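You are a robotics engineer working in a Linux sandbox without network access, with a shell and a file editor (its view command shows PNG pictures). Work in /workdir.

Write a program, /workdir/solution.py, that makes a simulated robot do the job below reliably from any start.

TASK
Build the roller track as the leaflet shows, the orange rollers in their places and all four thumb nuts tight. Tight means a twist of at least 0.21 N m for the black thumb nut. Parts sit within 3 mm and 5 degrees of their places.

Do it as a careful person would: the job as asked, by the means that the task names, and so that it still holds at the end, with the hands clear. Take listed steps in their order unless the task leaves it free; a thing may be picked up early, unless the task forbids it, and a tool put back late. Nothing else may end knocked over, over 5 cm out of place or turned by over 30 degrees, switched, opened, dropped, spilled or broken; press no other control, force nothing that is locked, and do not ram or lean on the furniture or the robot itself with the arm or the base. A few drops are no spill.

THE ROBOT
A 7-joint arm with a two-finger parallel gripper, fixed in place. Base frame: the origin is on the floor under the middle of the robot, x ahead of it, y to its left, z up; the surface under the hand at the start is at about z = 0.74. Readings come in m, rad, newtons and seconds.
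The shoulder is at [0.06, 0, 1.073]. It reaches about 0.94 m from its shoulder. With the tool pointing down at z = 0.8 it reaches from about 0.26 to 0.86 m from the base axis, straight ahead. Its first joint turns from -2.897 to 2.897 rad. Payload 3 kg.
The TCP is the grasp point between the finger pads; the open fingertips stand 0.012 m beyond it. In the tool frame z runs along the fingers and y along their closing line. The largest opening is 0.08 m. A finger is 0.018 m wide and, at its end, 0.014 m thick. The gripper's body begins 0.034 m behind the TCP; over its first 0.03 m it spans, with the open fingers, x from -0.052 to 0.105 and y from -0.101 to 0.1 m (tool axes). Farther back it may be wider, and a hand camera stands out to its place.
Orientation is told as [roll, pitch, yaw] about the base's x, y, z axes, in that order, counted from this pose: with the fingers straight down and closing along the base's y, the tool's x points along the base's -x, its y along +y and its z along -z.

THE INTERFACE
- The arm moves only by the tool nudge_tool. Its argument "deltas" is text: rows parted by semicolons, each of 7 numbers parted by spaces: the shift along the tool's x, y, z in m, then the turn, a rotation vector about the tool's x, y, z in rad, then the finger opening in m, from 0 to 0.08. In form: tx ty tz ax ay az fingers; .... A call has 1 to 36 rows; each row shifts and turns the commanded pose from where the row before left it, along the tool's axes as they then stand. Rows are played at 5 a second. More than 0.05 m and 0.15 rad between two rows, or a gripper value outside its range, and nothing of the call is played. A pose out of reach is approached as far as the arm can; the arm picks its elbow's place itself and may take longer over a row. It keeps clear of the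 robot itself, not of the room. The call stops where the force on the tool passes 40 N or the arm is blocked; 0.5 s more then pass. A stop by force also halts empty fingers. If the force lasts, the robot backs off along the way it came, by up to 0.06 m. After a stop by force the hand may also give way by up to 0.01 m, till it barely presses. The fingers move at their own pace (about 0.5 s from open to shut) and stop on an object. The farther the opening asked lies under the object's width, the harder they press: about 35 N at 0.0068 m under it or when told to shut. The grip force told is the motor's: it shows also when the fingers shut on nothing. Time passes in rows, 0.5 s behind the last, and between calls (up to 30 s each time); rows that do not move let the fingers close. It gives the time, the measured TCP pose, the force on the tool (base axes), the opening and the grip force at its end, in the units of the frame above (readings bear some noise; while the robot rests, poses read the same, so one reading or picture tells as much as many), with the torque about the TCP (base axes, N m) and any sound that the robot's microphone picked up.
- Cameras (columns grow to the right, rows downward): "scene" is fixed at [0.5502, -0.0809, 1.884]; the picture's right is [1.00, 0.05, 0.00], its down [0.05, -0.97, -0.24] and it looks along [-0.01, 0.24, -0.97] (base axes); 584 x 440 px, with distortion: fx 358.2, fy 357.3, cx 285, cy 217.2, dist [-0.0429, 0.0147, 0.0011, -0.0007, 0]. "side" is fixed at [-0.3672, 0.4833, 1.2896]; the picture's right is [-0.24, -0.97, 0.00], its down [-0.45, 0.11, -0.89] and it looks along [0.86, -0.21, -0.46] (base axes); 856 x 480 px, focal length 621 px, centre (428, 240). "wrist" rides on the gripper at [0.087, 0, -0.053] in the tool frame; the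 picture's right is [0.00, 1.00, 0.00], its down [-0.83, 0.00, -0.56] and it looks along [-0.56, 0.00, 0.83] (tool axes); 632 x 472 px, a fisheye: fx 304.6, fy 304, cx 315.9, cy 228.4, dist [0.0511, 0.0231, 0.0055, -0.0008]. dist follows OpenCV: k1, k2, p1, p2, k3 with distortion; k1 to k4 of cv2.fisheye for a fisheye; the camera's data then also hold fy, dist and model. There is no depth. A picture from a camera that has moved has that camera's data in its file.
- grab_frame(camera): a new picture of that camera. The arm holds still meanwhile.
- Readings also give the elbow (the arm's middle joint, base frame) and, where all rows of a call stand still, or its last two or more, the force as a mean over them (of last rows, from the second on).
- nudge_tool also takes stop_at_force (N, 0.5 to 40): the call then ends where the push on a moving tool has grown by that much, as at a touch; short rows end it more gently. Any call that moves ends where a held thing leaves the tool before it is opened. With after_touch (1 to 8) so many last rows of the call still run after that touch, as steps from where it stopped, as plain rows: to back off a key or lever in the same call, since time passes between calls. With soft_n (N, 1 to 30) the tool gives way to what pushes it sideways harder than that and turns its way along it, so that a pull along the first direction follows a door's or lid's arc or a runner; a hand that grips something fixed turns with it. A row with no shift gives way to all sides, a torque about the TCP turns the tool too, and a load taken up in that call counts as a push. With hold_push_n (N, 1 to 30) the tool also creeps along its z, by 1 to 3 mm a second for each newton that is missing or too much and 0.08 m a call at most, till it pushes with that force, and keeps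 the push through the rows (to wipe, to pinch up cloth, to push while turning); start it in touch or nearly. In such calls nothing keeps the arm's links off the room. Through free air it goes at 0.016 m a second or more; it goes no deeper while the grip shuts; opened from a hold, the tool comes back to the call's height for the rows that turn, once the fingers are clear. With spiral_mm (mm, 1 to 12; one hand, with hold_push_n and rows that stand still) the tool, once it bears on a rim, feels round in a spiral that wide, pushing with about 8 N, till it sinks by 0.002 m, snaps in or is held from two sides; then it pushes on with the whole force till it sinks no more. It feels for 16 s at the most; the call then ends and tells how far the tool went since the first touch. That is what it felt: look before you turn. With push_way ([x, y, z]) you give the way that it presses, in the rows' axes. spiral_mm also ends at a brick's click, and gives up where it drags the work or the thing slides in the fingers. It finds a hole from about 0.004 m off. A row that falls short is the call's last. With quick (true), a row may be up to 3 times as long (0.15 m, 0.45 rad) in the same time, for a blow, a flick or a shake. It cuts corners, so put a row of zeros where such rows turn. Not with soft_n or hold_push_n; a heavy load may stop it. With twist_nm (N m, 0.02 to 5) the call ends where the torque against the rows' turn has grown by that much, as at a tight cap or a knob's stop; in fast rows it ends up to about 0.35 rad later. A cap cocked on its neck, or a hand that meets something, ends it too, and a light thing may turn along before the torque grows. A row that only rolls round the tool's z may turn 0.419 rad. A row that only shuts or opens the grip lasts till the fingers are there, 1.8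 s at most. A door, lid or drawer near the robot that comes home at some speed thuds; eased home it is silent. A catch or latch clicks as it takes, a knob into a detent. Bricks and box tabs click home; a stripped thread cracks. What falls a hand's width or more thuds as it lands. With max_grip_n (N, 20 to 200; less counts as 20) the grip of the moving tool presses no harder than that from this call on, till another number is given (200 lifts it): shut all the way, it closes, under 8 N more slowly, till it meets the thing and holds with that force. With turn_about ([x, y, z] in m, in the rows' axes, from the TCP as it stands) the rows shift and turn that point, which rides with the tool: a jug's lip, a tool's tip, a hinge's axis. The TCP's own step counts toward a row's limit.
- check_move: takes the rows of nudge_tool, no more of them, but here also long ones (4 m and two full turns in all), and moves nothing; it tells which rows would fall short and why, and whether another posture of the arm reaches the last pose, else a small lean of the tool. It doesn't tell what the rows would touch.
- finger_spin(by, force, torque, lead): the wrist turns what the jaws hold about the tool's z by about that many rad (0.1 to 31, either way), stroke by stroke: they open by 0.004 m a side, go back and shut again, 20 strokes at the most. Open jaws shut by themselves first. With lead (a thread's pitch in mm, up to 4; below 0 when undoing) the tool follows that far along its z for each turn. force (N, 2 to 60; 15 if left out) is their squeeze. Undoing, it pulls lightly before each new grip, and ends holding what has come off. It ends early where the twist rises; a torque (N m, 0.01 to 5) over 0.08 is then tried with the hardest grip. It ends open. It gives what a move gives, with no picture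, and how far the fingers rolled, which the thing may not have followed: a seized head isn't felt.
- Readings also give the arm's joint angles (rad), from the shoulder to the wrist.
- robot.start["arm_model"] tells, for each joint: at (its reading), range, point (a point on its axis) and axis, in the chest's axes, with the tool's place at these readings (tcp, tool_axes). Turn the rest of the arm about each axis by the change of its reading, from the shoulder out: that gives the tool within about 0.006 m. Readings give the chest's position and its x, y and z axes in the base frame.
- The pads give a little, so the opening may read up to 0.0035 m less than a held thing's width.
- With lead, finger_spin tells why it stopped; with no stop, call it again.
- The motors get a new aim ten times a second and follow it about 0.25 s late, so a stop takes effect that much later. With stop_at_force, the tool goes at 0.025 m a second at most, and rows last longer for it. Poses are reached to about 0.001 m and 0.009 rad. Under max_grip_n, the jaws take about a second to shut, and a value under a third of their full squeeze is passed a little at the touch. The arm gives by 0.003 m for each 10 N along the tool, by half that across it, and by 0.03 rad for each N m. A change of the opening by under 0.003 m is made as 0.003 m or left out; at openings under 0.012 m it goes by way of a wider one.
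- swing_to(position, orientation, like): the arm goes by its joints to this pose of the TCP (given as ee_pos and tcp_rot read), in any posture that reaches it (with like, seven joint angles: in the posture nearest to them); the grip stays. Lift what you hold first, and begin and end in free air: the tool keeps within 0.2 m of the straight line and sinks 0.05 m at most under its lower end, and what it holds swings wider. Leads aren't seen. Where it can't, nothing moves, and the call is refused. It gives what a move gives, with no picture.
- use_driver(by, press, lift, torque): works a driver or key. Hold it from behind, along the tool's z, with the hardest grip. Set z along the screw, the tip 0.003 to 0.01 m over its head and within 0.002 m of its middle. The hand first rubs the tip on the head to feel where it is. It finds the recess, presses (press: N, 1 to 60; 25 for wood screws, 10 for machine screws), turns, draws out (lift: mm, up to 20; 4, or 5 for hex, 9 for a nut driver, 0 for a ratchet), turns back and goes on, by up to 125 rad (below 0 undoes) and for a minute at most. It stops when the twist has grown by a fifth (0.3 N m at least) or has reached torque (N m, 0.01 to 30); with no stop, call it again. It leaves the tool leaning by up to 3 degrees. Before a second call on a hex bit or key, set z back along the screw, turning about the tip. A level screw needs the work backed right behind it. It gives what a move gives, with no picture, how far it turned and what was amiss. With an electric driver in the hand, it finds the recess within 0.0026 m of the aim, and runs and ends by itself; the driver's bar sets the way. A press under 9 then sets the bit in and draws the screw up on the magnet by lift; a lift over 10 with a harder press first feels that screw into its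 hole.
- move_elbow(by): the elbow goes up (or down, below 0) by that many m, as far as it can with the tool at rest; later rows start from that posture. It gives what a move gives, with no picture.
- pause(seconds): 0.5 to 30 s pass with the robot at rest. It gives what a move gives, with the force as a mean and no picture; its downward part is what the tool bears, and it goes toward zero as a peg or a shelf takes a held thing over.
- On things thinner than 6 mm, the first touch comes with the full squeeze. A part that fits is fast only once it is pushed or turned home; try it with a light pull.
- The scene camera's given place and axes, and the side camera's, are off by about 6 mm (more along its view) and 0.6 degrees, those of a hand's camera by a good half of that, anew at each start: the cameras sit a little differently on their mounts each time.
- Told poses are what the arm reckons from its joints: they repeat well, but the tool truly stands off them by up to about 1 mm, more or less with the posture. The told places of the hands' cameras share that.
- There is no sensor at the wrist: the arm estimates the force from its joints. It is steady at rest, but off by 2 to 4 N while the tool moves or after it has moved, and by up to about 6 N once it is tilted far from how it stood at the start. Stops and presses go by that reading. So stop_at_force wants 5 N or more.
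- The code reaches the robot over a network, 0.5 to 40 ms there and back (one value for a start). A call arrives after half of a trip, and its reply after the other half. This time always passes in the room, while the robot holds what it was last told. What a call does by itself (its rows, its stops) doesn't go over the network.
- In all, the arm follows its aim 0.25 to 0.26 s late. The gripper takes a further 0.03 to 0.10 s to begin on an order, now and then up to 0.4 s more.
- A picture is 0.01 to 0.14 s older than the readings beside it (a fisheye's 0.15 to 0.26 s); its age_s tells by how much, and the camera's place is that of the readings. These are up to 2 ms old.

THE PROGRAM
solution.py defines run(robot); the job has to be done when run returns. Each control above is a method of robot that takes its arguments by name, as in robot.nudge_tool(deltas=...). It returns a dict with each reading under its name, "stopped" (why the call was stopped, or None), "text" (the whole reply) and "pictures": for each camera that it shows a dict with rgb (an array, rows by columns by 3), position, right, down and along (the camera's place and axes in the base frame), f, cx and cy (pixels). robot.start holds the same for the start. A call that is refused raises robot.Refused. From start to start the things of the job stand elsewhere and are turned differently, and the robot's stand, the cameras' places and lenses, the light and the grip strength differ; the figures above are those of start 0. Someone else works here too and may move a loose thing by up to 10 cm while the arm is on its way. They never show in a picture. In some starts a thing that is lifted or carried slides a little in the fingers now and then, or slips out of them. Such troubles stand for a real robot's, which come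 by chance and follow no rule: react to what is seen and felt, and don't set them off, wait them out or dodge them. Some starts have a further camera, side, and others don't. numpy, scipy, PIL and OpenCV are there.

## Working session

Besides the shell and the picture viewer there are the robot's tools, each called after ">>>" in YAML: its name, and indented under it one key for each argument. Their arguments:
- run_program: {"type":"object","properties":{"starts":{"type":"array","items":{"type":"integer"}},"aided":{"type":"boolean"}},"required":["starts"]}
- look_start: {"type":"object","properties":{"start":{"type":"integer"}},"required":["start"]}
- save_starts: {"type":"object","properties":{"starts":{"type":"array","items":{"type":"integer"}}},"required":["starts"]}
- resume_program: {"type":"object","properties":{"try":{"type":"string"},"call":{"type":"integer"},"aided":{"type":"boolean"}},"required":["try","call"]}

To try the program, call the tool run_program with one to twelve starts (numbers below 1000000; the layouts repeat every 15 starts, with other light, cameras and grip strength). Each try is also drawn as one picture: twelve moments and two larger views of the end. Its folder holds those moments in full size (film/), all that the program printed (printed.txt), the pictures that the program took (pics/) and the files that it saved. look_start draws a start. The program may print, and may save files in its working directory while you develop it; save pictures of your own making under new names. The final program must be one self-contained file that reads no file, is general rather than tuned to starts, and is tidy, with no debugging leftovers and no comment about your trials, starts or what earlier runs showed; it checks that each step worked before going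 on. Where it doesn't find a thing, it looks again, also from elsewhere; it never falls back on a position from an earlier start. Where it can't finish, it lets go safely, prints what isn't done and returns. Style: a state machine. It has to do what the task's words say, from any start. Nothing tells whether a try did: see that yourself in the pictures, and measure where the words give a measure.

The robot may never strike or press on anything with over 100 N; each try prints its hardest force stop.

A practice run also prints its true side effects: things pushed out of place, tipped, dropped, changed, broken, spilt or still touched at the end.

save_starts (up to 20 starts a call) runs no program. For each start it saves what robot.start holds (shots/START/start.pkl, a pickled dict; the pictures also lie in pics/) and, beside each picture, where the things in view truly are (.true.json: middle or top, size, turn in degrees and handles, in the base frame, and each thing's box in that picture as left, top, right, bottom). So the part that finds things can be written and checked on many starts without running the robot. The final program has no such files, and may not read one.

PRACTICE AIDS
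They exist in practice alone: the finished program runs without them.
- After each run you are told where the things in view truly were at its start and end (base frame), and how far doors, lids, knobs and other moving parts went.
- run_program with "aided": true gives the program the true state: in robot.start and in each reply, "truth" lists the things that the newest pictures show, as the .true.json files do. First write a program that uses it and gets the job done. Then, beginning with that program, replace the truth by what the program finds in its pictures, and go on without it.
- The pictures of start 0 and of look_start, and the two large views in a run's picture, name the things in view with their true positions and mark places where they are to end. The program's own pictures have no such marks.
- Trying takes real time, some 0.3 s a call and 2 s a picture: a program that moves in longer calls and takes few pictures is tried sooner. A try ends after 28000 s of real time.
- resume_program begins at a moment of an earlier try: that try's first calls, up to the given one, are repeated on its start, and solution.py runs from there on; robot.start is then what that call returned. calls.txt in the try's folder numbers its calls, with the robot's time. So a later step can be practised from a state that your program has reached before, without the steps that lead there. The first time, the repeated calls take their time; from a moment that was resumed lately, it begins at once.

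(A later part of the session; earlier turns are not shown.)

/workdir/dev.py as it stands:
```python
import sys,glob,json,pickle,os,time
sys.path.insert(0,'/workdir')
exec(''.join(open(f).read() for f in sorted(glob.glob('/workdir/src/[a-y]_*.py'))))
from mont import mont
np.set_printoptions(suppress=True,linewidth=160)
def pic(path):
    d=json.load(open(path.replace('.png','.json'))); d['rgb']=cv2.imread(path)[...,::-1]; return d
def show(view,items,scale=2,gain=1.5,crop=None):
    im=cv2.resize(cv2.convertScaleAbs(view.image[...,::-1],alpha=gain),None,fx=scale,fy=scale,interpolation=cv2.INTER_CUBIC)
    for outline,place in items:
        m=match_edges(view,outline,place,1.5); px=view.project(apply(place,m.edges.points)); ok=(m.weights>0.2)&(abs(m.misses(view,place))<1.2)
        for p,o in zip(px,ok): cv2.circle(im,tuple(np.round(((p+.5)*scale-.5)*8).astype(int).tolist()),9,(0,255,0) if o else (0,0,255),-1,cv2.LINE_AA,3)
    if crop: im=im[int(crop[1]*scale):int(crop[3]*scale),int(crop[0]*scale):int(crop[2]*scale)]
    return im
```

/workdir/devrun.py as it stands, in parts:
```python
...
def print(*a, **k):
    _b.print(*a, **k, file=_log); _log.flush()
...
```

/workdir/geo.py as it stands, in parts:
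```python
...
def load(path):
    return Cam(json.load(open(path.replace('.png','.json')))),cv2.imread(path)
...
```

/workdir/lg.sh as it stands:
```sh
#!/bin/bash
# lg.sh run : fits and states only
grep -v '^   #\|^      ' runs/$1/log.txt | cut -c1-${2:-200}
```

```bash
cd /workdir && python3 -c "
import pickle
s=pickle.load(open('shots/0/start.pkl','rb'))
print(s.keys())
print(s['arm_model'])
print(s['text'])
"
```

```text
dict_keys(['stopped', 'text', 'time_s', 'ee_pos', 'tcp_rot', 'force', 'wrist_torque', 'width', 'grasp_force', 'joint angles', 'elbow', 'chest position', 'chest axes', 'pictures', 'arm_model'])
{'at': [0.45553, -0.60842, 0.02025, 2.75483, 0.01344, 0.99466, 0.46373], 'range': [[-2.86234, 2.86234], [-1.72788, 1.72788], [-2.86234, 2.86234], [0.10472, 3.03687], [-2.86234, 2.86234], [-0.57596, 3.12414], [-3.64774, 2.07694]], 'point': [[0.06, 0.0, 0.0], [0.06, 0.0, 0.0], [-0.1022, -0.0795, 0.2593], [-0.0422, -0.0482, 0.3064], [0.2854, 0.1173, 0.1666], [0.2854, 0.1173, 0.1666], [0.3642, 0.1568, 0.0597]], 'axis': [[0.0, 0.0, 1.0], [-0.44, 0.898, 0.0], [-0.5133, -0.2515, 0.8205], [-0.4549, 0.8905, -0.0116], [0.7499, 0.376, -0.5443], [-0.4484, 0.8939, -0.0003], [0.0007, 0.0, -1.0]], 'slides': [False, False, False, False, False, False, False], 'tcp': [0.3642, 0.1568, -0.0403], 'tool_axes': [[-1.0, -0.0013, -0.0007], [-0.0013, 1.0, 0.0], [0.0007, 0.0, -1.0]]}
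time_s: 0.0
ee_pos: [0.3642, 0.157, 1.0326]
tcp_rot: [0.0, 0.0, 0.002]
force: [0.0, 0.0, 0.0]
wrist_torque: [0.0, 0.0, 0.0]
width: 0.0799
grasp_force: 0.0
joint angles: [0.456, -0.609, 0.021, 2.754, 0.014, 0.995, 0.464]
elbow: [-0.042, -0.0481, 1.379]
chest position: [0.0001, 0.0001, 1.0729]
chest axes: [[1.0, 0.0, 0.0], [0.0, 1.0, 0.0], [0.0, 0.0, 1.0]]
```

```bash
cd /workdir
cat > solution.py <<'E'
import numpy as np
def show(tag, o):
    print(tag, 't', o['time_s'], o['ee_pos'], o['tcp_rot'], 'J', o['joint angles'], 'elbow', o['elbow'], o['stopped'])
    extra = [l for l in o['text'].split('\n') if l and not l.startswith(('time_s', 'ee_pos', 'tcp_rot', 'force:', 'wrist_torque', 'width', 'grasp_force', 'joint', 'elbow', 'chest', 'truth', 'mean force'))]
    if extra: print('   |', ' | '.join(extra)[:400])
    return o
def run(robot):
    o = show('start', robot.start)
    for by in (0.02, 0.3, 0.3):
        try: o = show('elbow %s' % by, robot.move_elbow(by=by))
        except robot.Refused as e: print('refused', e)
    b = np.arctan2(o['ee_pos'][1], o['ee_pos'][0] - 0.06)
    j = list(o['joint angles'])
    like = [float(b), 0.0, 0.0, j[3], 0.0, j[5], j[6]]
    try: o = show('swing', robot.swing_to(position=o['ee_pos'], orientation=o['tcp_rot'], like=like))
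    except robot.Refused as e: print('refused', e)
    o = show('rest', robot.nudge_tool(deltas='0 0 0 0 0 0 0.03; 0 0 0 0 0 0 0.03'))
E
```

```text
(no output)
```

>>> resume_program:
  try: "019_start17"
  call: 367

```text
start 17: the program ran to its end; ended at 552 s after 5 calls; force stops 0; side effects: none; picture: runs/020_start17/film.png
truly, at the start (base frame, m): track frame middle [0.437, -0.432, 0.789], turned -144.0 degrees; grey track roller middle [0.5, -0.056, 0.766], turned -34.0 degrees; grey track roller middle [0.573, -0.105, 0.766], turned -34.0 degrees; grey track roller middle [0.61, -0.129, 0.766], turned -34.0 degrees; grey track roller middle [0.683, -0.178, 0.766], turned -34.0 degrees; orange brake roller middle [0.537, -0.08, 0.766], turned -34.0 degrees; grey track roller middle [0.719, -0.203, 0.766], turned -34.0 degrees; orange brake roller middle [0.646, -0.154, 0.766], turned -34.0 degrees; axle keeper middle [0.211, -0.525, 0.757], turned -45.0 degrees; yellow guide rail middle [0.14, -0.595, 0.76], turned -45.0 degrees; axle keeper middle [0.175, -0.56, 0.757], turned -45.0 degrees; yellow guide rail middle [-0.016, -0.687, 0.746], turned 122.0 degrees; red end stop middle [0.067, -0.668, 0.784], turned -45.0 degrees; white spacer middle [0.232, -0.244, 0.751], turned 27.0 degrees; white spacer middle [0.36, -0.261, 0.749], turned -128.0 degrees; white spacer middle [0.214, -0.409, 0.751], turned -177.0 degrees
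truly, at the end (base frame, m): track frame middle [0.437, -0.432, 0.789], turned -144.0 degrees; grey track roller middle [0.55, -0.348, 0.779], turned 36.0 degrees; grey track roller middle [0.372, -0.477, 0.779], turned -144.0 degrees; grey track roller middle [0.444, -0.425, 0.779], turned 36.0 degrees; grey track roller middle [0.479, -0.4, 0.779], turned -144.0 degrees; orange brake roller middle [0.336, -0.503, 0.779], turned -144.0 degrees; grey track roller middle [0.514, -0.374, 0.779], turned -144.0 degrees; orange brake roller middle [0.408, -0.452, 0.779], turned -144.0 degrees; axle keeper middle [0.504, -0.51, 0.788], turned 36.0 degrees; yellow guide rail middle [0.14, -0.595, 0.76], turned -45.0 degrees; axle keeper middle [0.383, -0.343, 0.788], turned 36.0 degrees; yellow guide rail middle [-0.016, -0.687, 0.746], turned 122.0 degrees; red end stop middle [0.316, -0.518, 0.794], turned -54.0 degrees; white spacer middle [0.415, -0.574, 0.802], turned 33.0 degrees; white spacer middle [0.472, -0.278, 0.802], turned -69.0 degrees; white spacer middle [0.594, -0.445, 0.802], turned 142.0 degrees
start t 542.2 [0.4442, -0.2253, 0.9041] [-0.007, 1.206, 0.618] J [-2.262, -0.974, 1.997, 2.117, -0.099, 1.333, -0.984] elbow [0.2972, 0.1679, 1.222] None
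elbow 0.02 t 543.2 [0.4443, -0.2253, 0.904] [-0.007, 1.206, 0.618] J [-2.325, -0.874, 2.065, 2.114, -0.199, 1.349, -0.901] elbow [0.296, 0.1453, 1.2459] None
elbow 0.3 t 544.5 [0.4442, -0.2253, 0.9043] [-0.009, 1.208, 0.618] J [-2.723, -0.567, 2.491, 2.086, -0.532, 1.48, -0.62] elbow [0.286, 0.0462, 1.3043] None
   | out of reach, approached as far as the arm can: row 1
elbow 0.3 t 545.5 [0.4444, -0.2248, 0.9042] [-0.005, 1.208, 0.619] J [-2.824, -0.534, 2.599, 2.08, -0.578, 1.511, -0.581] elbow [0.2841, 0.029, 1.3091] None
   | out of reach, approached as far as the arm can: row 1
swing t 550.9 [0.4449, -0.2246, 0.9042] [0.001, 1.206, 0.627] J [0.04, 0.482, -0.25, 2.065, -0.679, 1.588, -0.499] elbow [0.2779, -0.0121, 1.3161] None
rest t 551.8 [0.4445, -0.2247, 0.9042] [0.001, 1.206, 0.627] J [0.04, 0.48, -0.25, 2.065, -0.681, 1.587, -0.499] elbow [0.277, -0.012, 1.316] None
```

```bash
cd /workdir && cat t28.py; python3 t28.py 019_start15 148 158 | cut -c1-260 | head -70
```

```text
import re,sys
# t28.py run from to : condensed log between two pictures
L=open('runs/'+sys.argv[1]+'/log.txt').read().split('\n'); a,b=sys.argv[2:4]
i=next(k for k,l in enumerate(L) if l.endswith('grab '+a)); j=next(k for k,l in enumerate(L) if l.endswith('grab '+b))
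for l in L[i-6:j+3]:
    if l.startswith('      ') or 'grab' in l: continue
    l=re.sub(r' T \[[^]]*\]| t [\d.]+|stop_at_force| mm| deg','',l).replace(', ',' ')
    if len(sys.argv)>4 and l.startswith('   #') and '=' not in l: continue
    print(l[:170])
   #587  1  [0.5739 0.4597 0.8416] [0.002 0.002 -3.11] F [0.0 2.0 1.8] w 0.0401 0.1 
   #588  1  [0.5739 0.4597 0.8415] [0.002 0.002 -3.11] F [0.0 1.9 1.6] w 0.0401 0.1 
   #589  2  [0.5741 0.4597 0.8608] [0.002 0.002 -3.11] F [-2.1 0.6 -1.1] w 0.0401 0.1 
   #590  4  [0.5735 0.4601 0.9066] [0.002 0.002 -3.11] F [0.2 2.7 1.2] w 0.0401 0.1 
   left -2.9 stalls 3
== CHECK_NUT thumb nut
   #592  9  [0.5752 0.3999 0.9066] [0.002 0.004 -3.11] F [-3.5 2.7 1.2] w 0.0401 0.1 
   fit_seated @149 OK q 0.71 n 96:0.8 32:0.6 [1.3 -0.2 -0.3; 0.4 -0.4 0.0]
== CHOOSE 
   plan thumb nut from [ 0.5794 -0.0436  0.749 ] to [ 0.101  -0.103   0.0563] offset -0 tilt -0 short 0
== INSPECT thumb nut
   #594  29  [0.58 -0.0438 0.8306] [0.0 0.004 0.265] F [-0.8 1.9 -0.2] w 0.0401 0.0 
   fit_lying @150 OK q 0.72 0.72 n 48:0.6 16:0.9 [-0.7 0.1 -0.0; -0.0 -0.0 0.0]
== GRASP thumb nut
   #596  5  [0.5795 -0.0436 0.7854] [0.0 0.004 0.265] F [-1.3 2.3 0.0] w 0.0401 0.1 
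   #597  1 =8.0 [0.5794 -0.0434 0.7559] [0.0 0.004 0.265] F [-1.7 0.7 -0.1] w 0.0401 0.0 
   #598  1  [0.5795 -0.0434 0.7559] [0.0 0.004 0.265] F [-1.8 0.7 -0.3] w 0.0 24.7 
   #599  1  [0.5795 -0.0434 0.7559] [0.0 0.004 0.265] F [-1.8 0.7 -0.2] w 0.0401 0.1 
   #600  2  [0.5793 -0.0434 0.7756] [0.0 0.004 0.265] F [-1.6 1.7 0.2] w 0.0401 0.1 
   #601  4  [0.5794 -0.0434 0.8209] [-0.001 0.0 0.265] F [-0.4 1.8 0.7] w 0.0401 0.2 
!! grasp>CHOOSE thumb nut @150
== CHOOSE 
   plan thumb nut from [ 0.5786 -0.0436  0.749 ] to [0.101  0.103  0.0563] offset -0 tilt -0 short 0
== INSPECT thumb nut
   #602  11  [0.5793 -0.0437 0.8308] [-0.002 -0.002 0.525] F [-0.1 2.2 0.5] w 0.0401 0.0 
   fit_lying @151 FAIL q 0.47 0.42 n 48:0.3 16:0.8 [-2.5 6.4 -0.0; -1.2 -0.3 -0.0]
   #604  10  [0.5486 0.0077 0.8769] [-0.002 -0.002 0.525] F [-0.5 1.6 -0.1] w 0.0401 0.1 
   fit_lying @152 FAIL q 0.44 0.43 n 48:0.3 16:0.6 [1.3 4.8 -0.0; 0.1 -1.3 0.0]
   #606  10  [0.579 -0.0436 0.8306] [-0.002 -0.002 0.525] F [-2.5 3.2 0.7] w 0.0401 0.1 
!! inspect>SURVEY thumb nut @152
== SURVEY 
   #607  14  [0.803 -0.0681 1.0058] [-0.003 0.208 0.838] F [-0.8 3.0 2.1] w 0.0401 0.1 
   #608  2  [0.803 -0.0681 1.0059] [-0.004 0.208 0.836] F [-0.8 3.2 2.1] w 0.0799 0.2 
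   #610  12  [0.6715 0.0583 1.006] [0.0 0.211 0.838] F [-1.4 1.1 0.1] w 0.0799 0.1 
   #612  12  [0.5298 0.1849 1.0063] [0.0 0.211 0.838] F [-0.2 2.2 -0.1] w 0.0799 0.0 
   #614  12  [0.388 0.3115 1.0054] [0.002 0.209 0.838] F [-2.3 3.0 2.0] w 0.0799 0.1 
   #615  4  [0.388 0.3115 1.0054] [0.002 0.209 0.838] F [-2.4 2.9 1.9] w 0.0799 0.1 
   #616  4  [0.3886 0.3124 1.0053] [0.002 0.209 0.838] F [-3.0 3.1 1.3] w 0.0799 0.1 
   #618  12  [0.2478 0.439 1.0055] [0.003 0.21 0.838] F [-2.1 2.2 2.5] w 0.0799 0.2 
   #620  11  [0.3558 0.5296 0.9851] [0.002 0.21 0.841] F [-1.1 2.3 -1.5] w 0.0799 0.2 
   #622  19  [0.5251 0.293 0.9254] [0.002 0.206 -0.728] F [-0.6 3.4 -1.3] w 0.0799 0.0 
```

```bash
cd /workdir && cat src/f_kinds.py src/i_measure.py
```

```text
# ------------------------------------------------------------------ kinds of parts, and the leaflet's plan

# Shades: the ranges of red tint, blue tint and brightness, each against the table top.
GREY_SHADE = (-0.30, -0.06), (0.00, 0.32), (1.4, 9.0)
WHITE_SHADE = (-0.30, -0.05), (-0.02, 0.32), (1.8, 9.0)
BLACK_SHADE = (-0.30, -0.10), (0.08, 0.35), (0.2, 0.85)
ORANGE_SHADE = (0.28, 0.62), (-0.90, -0.20), (1.0, 4.0)
YELLOW_SHADE = (-0.06, 0.15), (-2.50, -0.50), (1.2, 6.0)
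RED_SHADE = (0.62, 1.50), (-0.60, 0.10), (0.2, 1.5)
WOOD_SHADE = (-0.02, 0.15), (-0.35, -0.12), (1.4, 3.5)
PAPER_SHADE = (-0.25, -0.08), (-0.25, 0.20), (2.0, 9.0)
TABLE_SHADE = (-0.06, 0.15), (-0.15, 0.08), (0.35, 1.7)
SKIN_STEP = 0.0014


def bar_patches(length, width):
    """A bar, with other colours along its sides and past its ends."""
    return [(0, 0, length, width, 1), *[(0, s * (width / 2 + 0.008), length, 0.006, -0.35) for s in (-1, 1)],
            *[(s * (length / 2 + 0.012), 0, 0.018, width, -0.1) for s in (-1, 1)]]


def spot_patches(size):
    return [(0, 0, size, size, 1.25), (0, 0, 2.4 * size, 2.4 * size, -1.0)]


def turns(axis, degrees):
    return np.array([pose(axes=turn(axis * angle * DEG)) for angle in degrees])


def combined(firsts, seconds):
    return (firsts[:, None] @ seconds).reshape(-1, 4, 4)


@dataclass
class Shape:
    outline: object
    half: tuple          # half its extent
    skin: np.ndarray
    twins: np.ndarray    # the turns that leave it as it is
    patches: list        # how it looks on a map
    support: float       # how high over the table its tray, rack or board holds its underside
    postures: tuple = (np.eye(4),)   # the ways in which it may lie
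    spins: tuple = (0.0,)            # turns about its z at which its outline differs


@dataclass
class Grip:
    """How a part is held and put in."""
    width: float         # as the jaws read it
    opening: float       # of the fingers before and after
    level: float         # the height over the part's middle that the fingers aim at
    back: float          # how far the TCP stays behind that
    give: float          # how much higher it may be taken, if something is in the way
    tilts: tuple         # of the hand, in degrees
    offsets: tuple       # from the part's middle toward the camera
    mark: float          # the place along the part from which the camera can tell how it lies in the hand
    entry: float         # how far over its seat it begins to go in
    drop: float          # from how far over its seat it may be left to slide home
    leans: tuple = (0,)  # by how many degrees it may lean sideways as it goes in
    aside: float = 0.0   # how far beside its seat it is held for a look, since it hides the seat from right above


@dataclass(eq=False)
class Kind:
    name: str
    shade: tuple
    shape: Shape
    grip: Grip = None
    tolerance: float = 0.003   # how far from its seat it may be seen to lie

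    @property
    def small(self):
        return self.shape.half[0] < 0.02


def plate_shape(outline, half, support):
    return Shape(outline, half, Box(np.eye(4), np.array(half)).skin(SKIN_STEP), turns(Z, (0, 180)),
                 bar_patches(2 * half[0], 2 * half[1] - 0.002), support)


ALL_ROUND = turns(Z, range(0, 360, 15))
ROLLER_SHAPE = Shape(roller_outline, (0.103, 0.014, 0.014),
                     np.concatenate([cylinder_skin(X, 0.014, 0.089, SKIN_STEP), cylinder_skin(X, 0.004, 0.103, SKIN_STEP)]),
                     combined(turns(Z, (0, 180)), turns(X, range(-35, 36, 5))), bar_patches(0.17, 0.024), 0.012)
ROLLER_GRIP = Grip(0.0271, 0.032, 0.0, 0.003, 0.003, (-32, -20, -10, 0, 8, 15), (0, 0.012, 0.025, 0.04, 0.06, 0.075), 0.088, 0.010, 0.003)
NUT_SKIN = np.concatenate([cylinder_skin(Z, 0.0149, 0.0053, SKIN_STEP) + Z * 0.0037, cylinder_skin(Z, 0.007, 0.009, SKIN_STEP)])
PLATE_TILTS = (-45, -36, -28, -20, -10, 0, 8, 15, 25)

GREY_ROLLER = Kind("grey roller", GREY_SHADE, ROLLER_SHAPE, ROLLER_GRIP)
ORANGE_ROLLER = Kind("orange roller", ORANGE_SHADE, ROLLER_SHAPE, ROLLER_GRIP)
END_STOP = Kind("end stop", RED_SHADE, plate_shape(stop_outline, (0.114, 0.004, 0.0375), 0.006),
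                Grip(0.0079, 0.024, 0.025, 0.0, 0.004, PLATE_TILTS, (0, 0.015, 0.03, 0.045, 0.06, 0.075, 0.088, 0.098), 0.116, 0.028, 0.015),
                0.002)
KEEPER = Kind("keeper", GREY_SHADE, plate_shape(keeper_outline, (0.145, 0.011, 0.003), 0.014),
              Grip(0.0215, 0.032, 0.0, 0.003, 0.008, PLATE_TILTS, (0, 0.022, 0.033, 0.044), 0.117, 0.054, 0.042, (0, -4, 4, -7, 7), 0.035))
RAIL = Kind("rail", YELLOW_SHADE, plate_shape(rail_outline, (0.145, 0.011, 0.006), 0.014),
            Grip(0.0215, 0.034, 0.0, 0.001, 0.010, PLATE_TILTS, (0, 0.015, 0.03, 0.045, 0.06, 0.085), 0.117, 0.026, 0.014, (0, -3, 3, -6, 6), 0.035))
SPACER = Kind("spacer", WHITE_SHADE,
              Shape(spacer_outline, (0.009, 0.009, 0.011), cylinder_skin(Z, 0.009, 0.011, SKIN_STEP),
                    combined(turns(X, (0, 180)), ALL_ROUND), spot_patches(0.017), 0.008,
                    (np.eye(4), *combined(turns(Z, range(0, 180, 23)), turns(Y, [90])))),
              Grip(0.017, 0.030, 0.0, 0.005, 0.009, (-60, -50, -20, -15, -8, 0, 10, 20, 30, 70), (0,), 0.0, 0.048, 0.036))
NUT = Kind("thumb nut", BLACK_SHADE,
           Shape(nut_outline, (0.014, 0.014, 0.009), NUT_SKIN, ALL_ROUND,
                 spot_patches(0.024), 0.008, (np.eye(4), *combined(turns(Z, range(0, 360, 30)), turns(Y, [38]))),
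                 (0.0, -15 * DEG, 15 * DEG)),
           Grip(0.028, 0.040, 0.0035, 0.003, 0.006, (-40, -30, -20, -15, -8, 0, 10, 20, 30, 40), (0,), 0.0, 0.0067, 0.001))
BOARD = Kind("peg board", WOOD_SHADE, plate_shape(board_outline, (0.182, 0.022, 0.004), 0.0))
PEGS = np.concatenate([cylinder_skin(Z, 0.0035, 0.0045, SKIN_STEP) + [x, 0, 0.0085] for x in 0.048 * np.arange(-3.5, 4)])
STRIPS = np.concatenate([Box.spanning((x - 0.011, x + 0.011), (-0.06, 0.06), (-0.001, 0)).skin(SKIN_STEP) for x in (-0.07, 0.07)])

SHELVES = [pose([-0.031, y, 0.011]) for y in (-0.03, 0.03)]   # where keepers can wait, on top of the rollers

THREAD_PITCH = 0.00125
THREAD_LENGTH = 0.0073   # a nut slips onto its stud as far as this over where it is tight


@dataclass(eq=False)
class Part:
    kind: Kind
    pose: np.ndarray
    is_seat: bool = False    # it stands for the place where such a part is to go

    def at(self, carrier):
        return Part(self.kind, carrier @ self.pose, self.is_seat)

    @property
    def box(self):
        return Box(self.pose, np.array(self.kind.shape.half))

    @property
    def solid(self):
        """The box that hides what lies behind the part."""
        return Box(self.pose, self.box.half - (0.014 * X if self.kind.shape is ROLLER_SHAPE else 0))

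    @property
    def skin(self):
        return apply(self.pose, self.kind.shape.skin)

    @property
    def ends(self):
        """The points at which it goes into its seat."""
        return apply(self.pose, np.outer([0] if self.kind.small else [-0.1, 0.1], X))

    def covers(self, other):
        """Whether the two are of one kind and in one place, as seen from above."""
        return self.kind is other.kind and gap(self.pose[:3, 3], other.pose[:3, 3]) < 0.012

    def distance(self, other):
        """How far its ends lie from those of another part, at the most."""
        return min(np.linalg.norm(self.ends - ends, axis=1).max() for ends in (other.ends, other.ends[::-1]))


def leaflet_steps():
    """The leaflet's steps in their order, each as the seats that it fills, in the frame's axes."""
    def on_bars(kind, height):
        return [Part(kind, pose([-0.009, y, height]), True) for y in (-0.103, 0.103)]

    def on_studs(kind, height):
        return [Part(kind, pose(stud + Z * height), True) for stud in STUDS]

    rollers = [Part(ORANGE_ROLLER if k in (4, 6) else GREY_ROLLER, flat_pose([x, 0, -0.006], np.pi / 2), True)
               for k, x in enumerate(NOTCHES)]
    return [rollers, [Part(END_STOP, flat_pose([SLOT, 0, 0.0095], np.pi / 2), True)], on_bars(KEEPER, 0.003),
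            on_studs(SPACER, 0.017), on_bars(RAIL, 0.034), on_studs(NUT, 0.049 + THREAD_LENGTH)]



# ------------------------------------------------------------------ measuring with the wrist camera

# Places for the camera: along the frame and out from it, the height over the table, and the turn in degrees.
SURVEY_SPOTS = [*[(along, -0.18, 0.36, 0) for along in (0.38, 0.19, 0, -0.19, -0.38)], (-0.36, -0.04, 0.34, 0),
                (-0.15, -0.03, 0.28, 90), (0, -0.12, 0.26, 0), (0.15, -0.03, 0.28, -90), (0.36, -0.04, 0.34, 0)]
LONG_STEPS = step_grid(x=(0.009, 0.003), y=(0.008, 0.002), yaw=(3 * DEG, 1.5 * DEG))
SMALL_STEPS = step_grid(x=(0.008, 0.002), y=(0.008, 0.002), z=(0.002, 0.002))


def viewpoint(eye, yaw):
    """The tool's pose that brings the camera to a place, or as near to it as the arm goes."""
    axes = hand_axes(yaw, 12 * DEG)
    tool = pose(eye - axes @ CAMERA_IN_HAND[:3, 3], axes)
    while reach_left(tool) < 0.015:
        tool = shifted(tool, -0.01 * heading(bearing(tool)))
    while gap(tool[:3, 3], SHOULDER) < 0.3:
        tool = shifted(tool, 0.01 * heading(bearing(tool)))
    return tool


def survey_poses(frame, start, number):
    """A round of viewpoints that begins on the side of start. Each round differs from the one before."""
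    out = frame[:3, 1] * np.sign(frame[:3, 1] @ (frame[:3, 3] - SHOULDER))
    side = np.sign((start[:3, 3] - frame[:3, 3]) @ np.cross(Z, out) + 1e-9)
    along = side * np.cross(Z, out)
    middle = frame[:3, 3] - Z * FRAME_HEIGHT + 0.05 * np.sin(2.4 * number) * along + 0.03 * np.sin(4.1 * number) * (out + Z)
    return [viewpoint(middle + a * along + b * out + height * Z, np.arctan2(out[1], out[0]) + side * angle * DEG)
            for a, b, height, angle in SURVEY_SPOTS]


def level_frame(frame):
    return flat_pose([*frame[:2, 3], TABLE + FRAME_HEIGHT], yaw_of(frame))


def table_colour(views, frame):
    """The colour of the table top, where it shows between the bars of the empty frame."""
    points = apply(frame, list(product((-0.07, -0.03, 0.01, 0.05), (-0.05, 0, 0.05), [-FRAME_HEIGHT])))
    return np.median(np.concatenate([view.colours(view.project(points)[None])[0][view.sees(points)] for view in views]), 0)


def take_stock(bench, survey):
    """Finds the things round the frame, and the parts that are still to go in. What is missing is sought on the frame."""
    carried, bench.loose = [part for part in bench.loose if bench.carries(part)], []
    over_frame = survey.over(bench.frame, bench.solids())
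    for part in carried:
        views = nearest_views(over_frame.views, part.pose[:3, 3] + Z * part.kind.shape.half[2], 5)
        found = len(views) > 1 and fit_seated(views, part)
        if found:
            bench.add(found)
    survey.leave_out([box.grown(0.002) for box in bench.frame_boxes() + [part.box for part in bench.fitted() + bench.loose]])
    bench.leaflet = survey.find_leaflet(bench.frame) or bench.leaflet
    survey.leave_out([bench.leaflet] if bench.leaflet else [])
    bench.boards = survey.find(BOARD, 1)
    bench.wood = survey.find_wood()
    for board in bench.boards:
        bench.wood = bench.wood[board.box.distance(bench.wood) > 0.008]
    for where, lift in ((survey, 0.0), (over_frame, 0.036), (over_frame, 0.0), (over_frame, 0.06), (over_frame, 0.088)):
        for kind in (END_STOP, RAIL, ORANGE_ROLLER, KEEPER, GREY_ROLLER, SPACER, NUT):
            for part in where.find(kind, bench.missing(kind), bench.fitted() + bench.loose, lift):
                survey.leave_out([part.box])
                bench.add(part)


def track_outline(seats, eye):
    """The edges of the frame and of its studs, and fewer of the parts in these seats, which have some play."""
    edges = [frame_outline(eye)]
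    edges += [Edges.flanks(eye - stud, Z, (0.001, 0.05), 0.004, 16, ANY, STUD_EDGE).at(pose(stud)) for stud in STUDS]
    edges += [seat.kind.shape.outline(apply(inverse(seat.pose), eye)).at(seat.pose).only(np.s_[::3]) for seat in seats]
    owners = np.repeat(np.arange(len(edges)), [len(some.points) for some in edges])
    edges = Edges.joined(edges)
    edges.group = np.where(owners > len(STUDS), PART_EDGE, edges.group)
    solids = [(0, bar) for bar in BARS] + list(enumerate(STUD_BOXES + [seat.solid for seat in seats], 1))
    return edges.only(~np.any([box.blocks(eye, edges.points) & (owners != owner) for owner, box in solids], 0))


def fit_frame(views, frame, seats):
    """The pose of the frame with parts in these seats, or None if it isn't near where it was."""
    fit = fit_pose(views, partial(track_outline, seats), frame, [0.002, 0.002, 0.0004, 0.001, 0.001, 0.008])
    return level_frame(fit.pose) if fit.share() > 0.55 else None


def fit_lying(views, part):
    """The part as these pictures show it, or None if it isn't near where it was."""
    if part.kind.small:
        fit = refit(views, part, [0.005, 0.005, 0.0005, 0.05, 0.05, 0], SMALL_STEPS)
    else:
        fit = refit(views, part, [0.005, 0.005, 0.003, 0.005, 0.01, 0.03], LONG_STEPS)
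    found = Part(part.kind, fit.pose)
    resting = at_rest(found)
    if resting is not found:
        level = abs(resting.pose[2, :3])
        found.pose = refit(views, resting, np.r_[0.002 * (1 - level), 0.02 * level]).pose
    return found if fit.quality() > 0.5 else None


def fit_held(view, held, lifted):
    """The part between the pads, in the tool's axes, or None. Once lifted, it may have slid or swung there."""
    part, closing = held.at(view.tool), view.tool[:3, 1]
    if part.kind.small:
        fit = refit([view], part, [0.002, 0.0007, 0.002, 0.005, 0.02, 0], step_grid(x=(0.003, 0.0015), z=(0.006, 0.0015)))
        # One picture hardly tells how far off so small a thing is, so the step is taken the likeliest way.
        step, across = fit.pose[:3, 3] - part.pose[:3, 3], unit(np.cross(closing, part.pose[:3, 3] - view.eye))
        way = across * np.square([0.3, 0.3, 1] if lifted else [1, 1, 0.3])
        fit.pose[:3, 3] = part.pose[:3, 3] + closing * (step @ closing) + way * (step @ across) / (way @ across)
    else:
        fit = refit([view], part, [0.003, 0.0007, 0.0001, 0.001, 0.001, 0.002])
        steps = step_grid(x=(0.012, 0.003), z=(0.008, 0.002), pitch=(16 * DEG, 2 * DEG))
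        pivot = inverse(held.pose)[:3, 3]
        steps[:, :3] += pivot - Rotation.from_rotvec(steps[:, 3:]).apply(pivot)
        slid = refit([view], part, [0.005, 0.0007, 0.005, 0.001, 0.05, 0.002], steps)
        fit = slid if slid.quality() > fit.quality() + 0.1 else fit
    return Part(part.kind, inverse(view.tool) @ fit.pose) if fit.quality() > 0.5 else None


def fit_seated(views, seat):
    """The part that lies in or near a seat, or None."""
    spread = [0.002, 0.002, 0.004, 0.05 if seat.kind.small else 0.01, 0.05, 0.015]
    fit = refit(views, seat, spread, step_grid(x=(0.002, 0.002), y=(0.002, 0.002), z=(0.012, 0.002)))
    return Part(seat.kind, fit.pose) if fit.quality() > 0.5 and fit.pose[2, 3] > seat.pose[2, 3] - 0.004 else None
```

```bash
cd /workdir && python3 rv.py 3 0.9 019_start15:150,-151,151 && python3 t28.py 019_start15 158 170 s | cut -c1-200 | head -40; grep -A12 "mount" runs/019_start15/log.txt | grep -i "nut\|mount"
```

```text
   fit_frame @162 OK q 0.80 n 374:0.7 298:0.9 81:0.8 2716:0.8 [1.5 0.3 0.0; 0.0 0.0 -0.0]
   mount [-1.4 -1.3 -0.0; 0.0 -0.1 -0.4] frame [0.5941 0.3044 0.785 ] -42.01112220596228 cpu 17
== CHOOSE 
   plan thumb nut from [ 0.6464 -0.033   0.749 ] to [0.101  0.103  0.0563] offset -0 tilt -0 short 0
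== INSPECT thumb nut
   fit_lying @163 OK q 0.61 0.61 n 48:0.4 16:0.9 [-0.3 0.1 -0.0; -0.0 -0.0 -0.0]
== GRASP thumb nut
   #634  1 =8.0 [0.6465 -0.0327 0.7551] [0.002 -0.002 0.267] F [-1.5 2.7 0.4] w 0.0401 0.1 
   fit_held @164 OK q 0.56 n 34:0.3 16:1.0 [0.0 0.4 0.0; -0.0 0.1 -0.0]
== CARRY thumb nut
== ALIGN thumb nut
   fit_held @165 OK q 0.98 n 33:1.0 16:1.0 [0.0 0.1 0.0; -0.0 -0.4 0.0]
   fit_frame @165 OK q 0.78 n 1:0.0 6:0.8 152:1.0 [-0.6 0.5 0.0; 0.0 0.0 0.0]
   fit_held @166 OK q 1.00 n 33:1.0 16:1.0 [0.0 0.1 0.0; -0.0 -0.1 0.0]
   fit_frame @166 OK q 0.82 n 2:0.1 4:1.0 136:0.9 [-0.1 -0.0 0.0; 0.0 0.0 0.1]
== INSERT thumb nut
   #643  7 =14.0 [0.7389 0.3141 0.8523] [0.002 0.005 0.839] F [-2.2 0.7 6.0] w 0.0289 33.5 
   #645  2 hold_push_n=8 spiral_mm=3 push_way=[-0.007554958371332465 -0.0009215656145444987 0.9999710362409627] [0.7383 0.3132 0.8468] [0.0 0.002 0.84] F [-2.1 1.4 1.0] w
   fit_held @167 OK q 0.98 n 30:1.0 16:1.0 [0.0 -0.1 0.2; -0.0 -0.4 0.0]
== RELEASE thumb nut
== CHECK thumb nut
   fit_seated @169 OK q 0.96 n 96:0.9 32:1.0 [0.6 -0.8 -0.5; -0.5 -0.4 -0.0]
== CHOOSE 
== REACH_NUT thumb nut
   #654  1 =8.0 [0.7381 0.3152 0.8497] [0.004 0.0 2.885] F [-1.4 3.1 -0.4] w 0.0405 0.1 
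   stroke tilt 0 first 2.88 last -0.42
== TURN_NUT thumb nut
   #656  24 twist_nm=0.3 [0.7381 0.3128 0.8497] [0.002 0.003 -0.415] F [-5.0 -2.0 2.0] w 0.0292 33.3 
   #658  12 quick=True [0.7386 0.3147 0.8486] [0.004 -0.002 2.882] F [-1.7 2.3 2.6] w 0.0401 0.1 
   left 33.4 stalls 0
== TURN_NUT thumb nut
   #660  24 twist_nm=0.3 [0.7395 0.3124 0.8479] [0.0 -0.002 -0.424] F [1.5 -2.4 -1.4] w 0.0272 33.4 
   #662  12 quick=True [0.738 0.3146 0.8477] [0.0 0.0 2.881] F [-1.2 3.3 0.2] w 0.0405 0.0 
   left 30.1 stalls 0
== TURN_NUT thumb nut
   #664  24 twist_nm=0.3 [0.7377 0.3135 0.847] [0.004 0.004 -0.422] F [-3.1 -1.5 0.5] w 0.0272 33.3 
   #666  12 quick=True [0.7378 0.3152 0.8467] [0.002 -0.002 2.881] F [-1.3 2.3 -0.8] w 0.0405 0.1 
   left 26.8 stalls 0
== TURN_NUT thumb nut
   #668  24 twist_nm=0.3 [0.7379 0.3136 0.8462] [0.003 0.004 -0.423] F [-4.5 -1.3 0.5] w 0.0272 32.5 
   mount [-1.4 -1.3 -0.0 mm; 0.0 -0.1 -0.4 deg] frame [0.5942 0.3037 0.785 ] -41.69520491715512 cpu 44
      | stopped in row 3: the torque grew by the amount asked; the commanded pose is now the measured one
== TURN_NUT thumb nut
      | stopped in row 7: the torque grew by the amount asked; the commanded pose is now the measured one
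== TURN_NUT thumb nut
      | stopped in row 8: the torque grew by the amount asked; the commanded pose is now the measured one
== CHECK_NUT thumb nut
      | stopped in row 16: the torque grew by the amount asked; the commanded pose is now the measured one
== TURN_NUT thumb nut
== TURN_NUT thumb nut
      | stopped in row 4: the torque grew by the amount asked; the commanded pose is now the measured one
== TURN_NUT thumb nut
      | stopped in row 3: the torque grew by the amount asked; the commanded pose is now the measured one
== TURN_NUT thumb nut
      | stopped in row 2: the torque grew by the amount asked; the commanded pose is now the measured one
== CHECK_NUT thumb nut
   plan thumb nut from [ 0.5794 -0.0436  0.749 ] to [ 0.101  -0.103   0.0563] offset -0 tilt -0 short 0
   mount [-1.4 -1.3 -0.0 mm; 0.0 -0.1 -0.4 deg] frame [0.5941 0.3044 0.785 ] -42.01112220596228 cpu 17
      thumb nut [ 0.6464 -0.033   0.749 ] yaw -0 slant 0
      thumb nut [0.3414 0.3098 0.757 ] yaw -0 slant 0
   plan thumb nut from [ 0.6464 -0.033   0.749 ] to [0.101  0.103  0.0563] offset -0 tilt -0 short 0
== INSPECT thumb nut
== GRASP thumb nut
      | stopped in row 23: the torque grew by the amount asked; the commanded pose is now the measured one
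== TURN_NUT thumb nut
      | stopped in row 6: the torque grew by the amount asked; the commanded pose is now the measured one
== TURN_NUT thumb nut
      | stopped in row 3: the torque grew by the amount asked; the commanded pose is now the measured one
== CHECK_NUT thumb nut
   plan thumb nut from [0.3414 0.3098 0.757 ] to [ 0.101  -0.103   0.0563] offset -0 tilt -0 short 0
      | stopped in row 21: the torque grew by the amount asked; the commanded pose is now the measured one
== TURN_NUT thumb nut
== TURN_NUT thumb nut
      | stopped in row 12: the torque grew by the amount asked; the commanded pose is now the measured one
== TURN_NUT thumb nut
== TURN_NUT thumb nut
      | stopped in row 4: the torque grew by the amount asked; the commanded pose is now the measured one
== TURN_NUT thumb nut
      | stopped in row 18: the torque grew by the amount asked; the commanded pose is now the measured one
== TURN_NUT thumb nut
      | stopped in row 2: the torque grew by the amount asked; the commanded pose is now the measured one
== CHECK_NUT thumb nut
== FINISH thumb nut
```

View /workdir/v/rv.png

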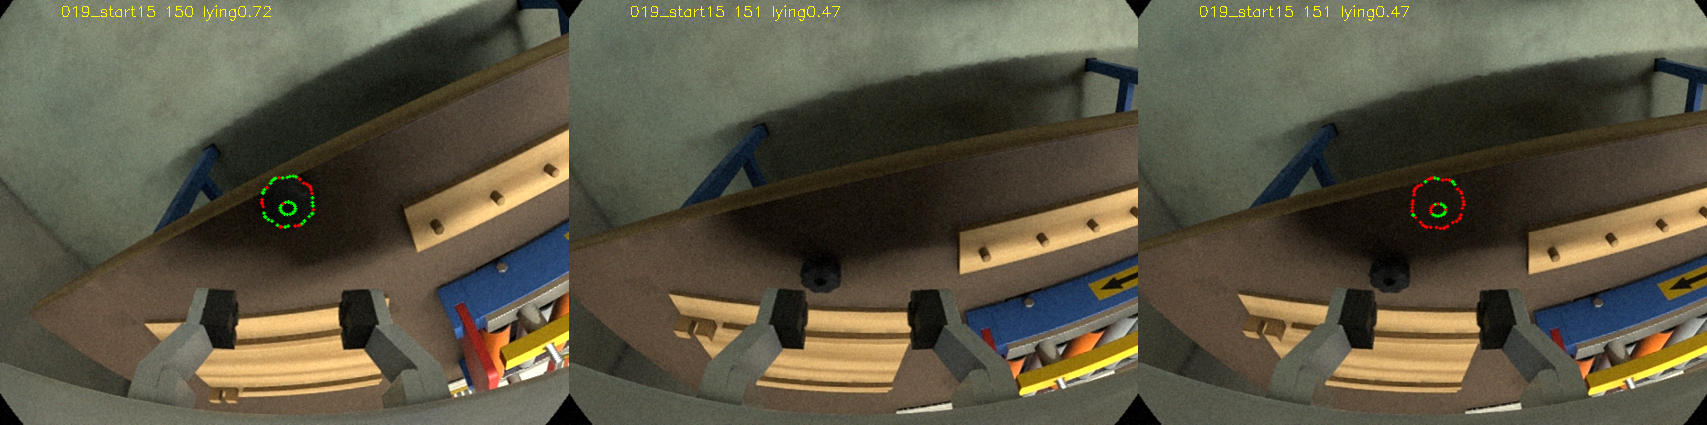

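```bash
cd /workdir && python3 rv.py 3 0.9 019_start18:102,-102,103 && ./lg.sh 019_start18 | grep -n "spacer" | head -5; grep -A30 "   mount" runs/019_start18/log.txt | grep "^      spacer\|mount"
```

```text
173:   plan spacer from [0.5166 0.0961 0.751 ] to [-0.119  0.103  0.017] offset -0 tilt -0 short 7
174:== INSPECT spacer
176:== GRASP spacer
178:== CARRY spacer
179:== ALIGN spacer
   mount [-2.2 3.5 -2.4 mm; -0.0 -0.2 -0.0 deg] frame [0.5635 0.4185 0.785 ] 116.78643954243199 cpu 56
      spacer [0.4155 0.2098 0.751 ] yaw 0 slant 0
      spacer [0.5166 0.0961 0.751 ] yaw -0 slant 0
      spacer [0.0021 0.7877 0.749 ] yaw 134 slant 90
      spacer [0.3005 0.3958 0.759 ] yaw 0 slant 0
   mount [-2.2 3.5 -2.4 mm; -0.0 -0.2 -0.0 deg] frame [0.5631 0.4184 0.785 ] 116.8353017688175 cpu 21
      spacer [0.3819 0.3252 0.759 ] yaw 0 slant 0
```

View /workdir/v/rv.png

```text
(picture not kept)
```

```bash
cd /workdir && python3 t28.py 019_start16 122 127 | cut -c1-200 | head -50
```

```text
   fit_seated @121 OK q 0.54 n 32:0.9 28:0.4 32:0.3 [-0.9 -0.2 -2.1; 0.8 -0.5 -0.0]
== CHOOSE 
   plan rail from [0.838  0.1141 0.76  ] to [-0.009 -0.103  0.034] offset 30 tilt -0 short 0
== INSPECT rail
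   #372  20  [0.8247 0.088 0.8207] [0.002 0.002 1.096] F [-2.2 -0.5 0.3] w 0.0347 0.1 
   fit_lying @122 OK q 0.93 0.86 n 76:1.0 8:1.0 32:0.8 [-0.3 1.4 0.0; -0.0 -0.0 -0.1]
== GRASP rail
   #374  4  [0.8228 0.0885 0.7911] [0.002 0.002 1.096] F [-1.1 -0.3 0.4] w 0.0347 0.1 
   #375  1 =8.0 [0.8229 0.0885 0.7615] [0.002 0.002 1.096] F [0.3 -1.5 1.1] w 0.0347 0.0 
   #376  1  [0.8229 0.0884 0.7612] [0.002 0.002 1.096] F [0.2 -1.5 1.0] w 0.0218 23.0 
   fit_held @123 OK q 0.51 0.65 n 40:0.9 16:0.3 [-0.1 0.1 0.3; 0.0 -0.8 -0.1] [-0.1 0.1 0.3; 0.0 -0.8 -0.1]
== CARRY rail
   #378  2  [0.8233 0.0879 0.7812] [0.002 0.002 1.096] F [-0.6 0.0 -1.4] w 0.0218 23.3 
   #379  18  [0.5464 0.3017 0.8774] [-0.004 -0.004 2.345] F [-0.6 -0.6 0.0] w 0.0218 23.0 
== ALIGN rail
   fit_held @124 FAIL q 0.42 0.40 n 40:0.5 16:0.4 [0.0 0.1 -0.0; 0.0 -0.0 0.0] [-0.0 0.1 -0.9; 0.0 0.5 0.0]
   fit_frame @124 OK q 0.65 n 1:0.0 34:0.8 187:0.8 [0.3 1.9 0.0; 0.0 0.0 0.1]
   #381  9  [0.5033 0.2599 0.8779] [0.004 0.0 2.346] F [-0.2 0.1 -0.8] w 0.0218 22.8 
   #382  4  [0.5033 0.2599 0.8779] [0.004 0.0 2.346] F [-0.3 0.2 -0.8] w 0.0218 22.8 
   #383  4  [0.5043 0.2591 0.8773] [0.004 0.0 2.346] F [-0.4 -0.1 -1.1] w 0.0218 22.8 
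   fit_held @125 FAIL q 0.47 0.50 n 42:0.4 16:0.6 [-1.1 0.1 -0.6; -0.0 0.4 0.0] [-1.1 0.1 -0.6; -0.0 0.4 0.0]
   fit_frame @125 OK q 0.88 n 40:1.0 28:0.9 179:0.8 [0.6 -0.4 0.0; 0.0 0.0 -0.1]
!! align>PUT_BACK rail @125
== PUT_BACK rail
   #385  17  [0.8228 0.0877 0.8011] [0.005 0.016 1.096] F [0.2 0.3 -0.2] w 0.0218 23.1 
   #386  10 =7.0 [0.8229 0.0882 0.7622] [0.003 0.011 1.097] F [-1.6 -1.2 2.1] w 0.0218 23.0 
   #387  1  [0.823 0.0877 0.7601] [0.0 0.018 1.098] F [-1.1 -1.5 -0.1] w 0.0337 0.0 
   #388  2  [0.8228 0.0888 0.7809] [0.0 0.018 1.098] F [-1.2 -1.4 -1.3] w 0.0337 0.1 
   #389  4  [0.8231 0.0886 0.8258] [0.0 0.018 1.098] F [-1.9 -1.6 0.8] w 0.0337 0.0 
!! put_back>SURVEY rail @125
== SURVEY 
   #390  12  [0.798 0.0249 1.0051] [-0.002 0.211 0.777] F [0.1 -1.6 1.1] w 0.0337 0.0 
   #391  2  [0.798 0.0249 1.0051] [-0.002 0.211 0.777] F [0.1 -1.5 1.1] w 0.0799 0.1 
   #393  11  [0.6948 0.1626 1.0052] [-0.002 0.211 0.775] F [0.0 -0.7 0.2] w 0.0799 0.1 
   #395  12  [0.5626 0.2981 1.0056] [-0.002 0.211 0.775] F [-0.1 -1.4 -1.0] w 0.0799 0.0 
   #396  4  [0.5617 0.2975 1.0056] [-0.002 0.211 0.775] F [0.2 -1.1 -1.0] w 0.0799 0.0 
```

```bash
cd /workdir && python3 rv.py 3 1 019_start16:123,124,125,-123,-124,-125
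```

```text
(no output)
```

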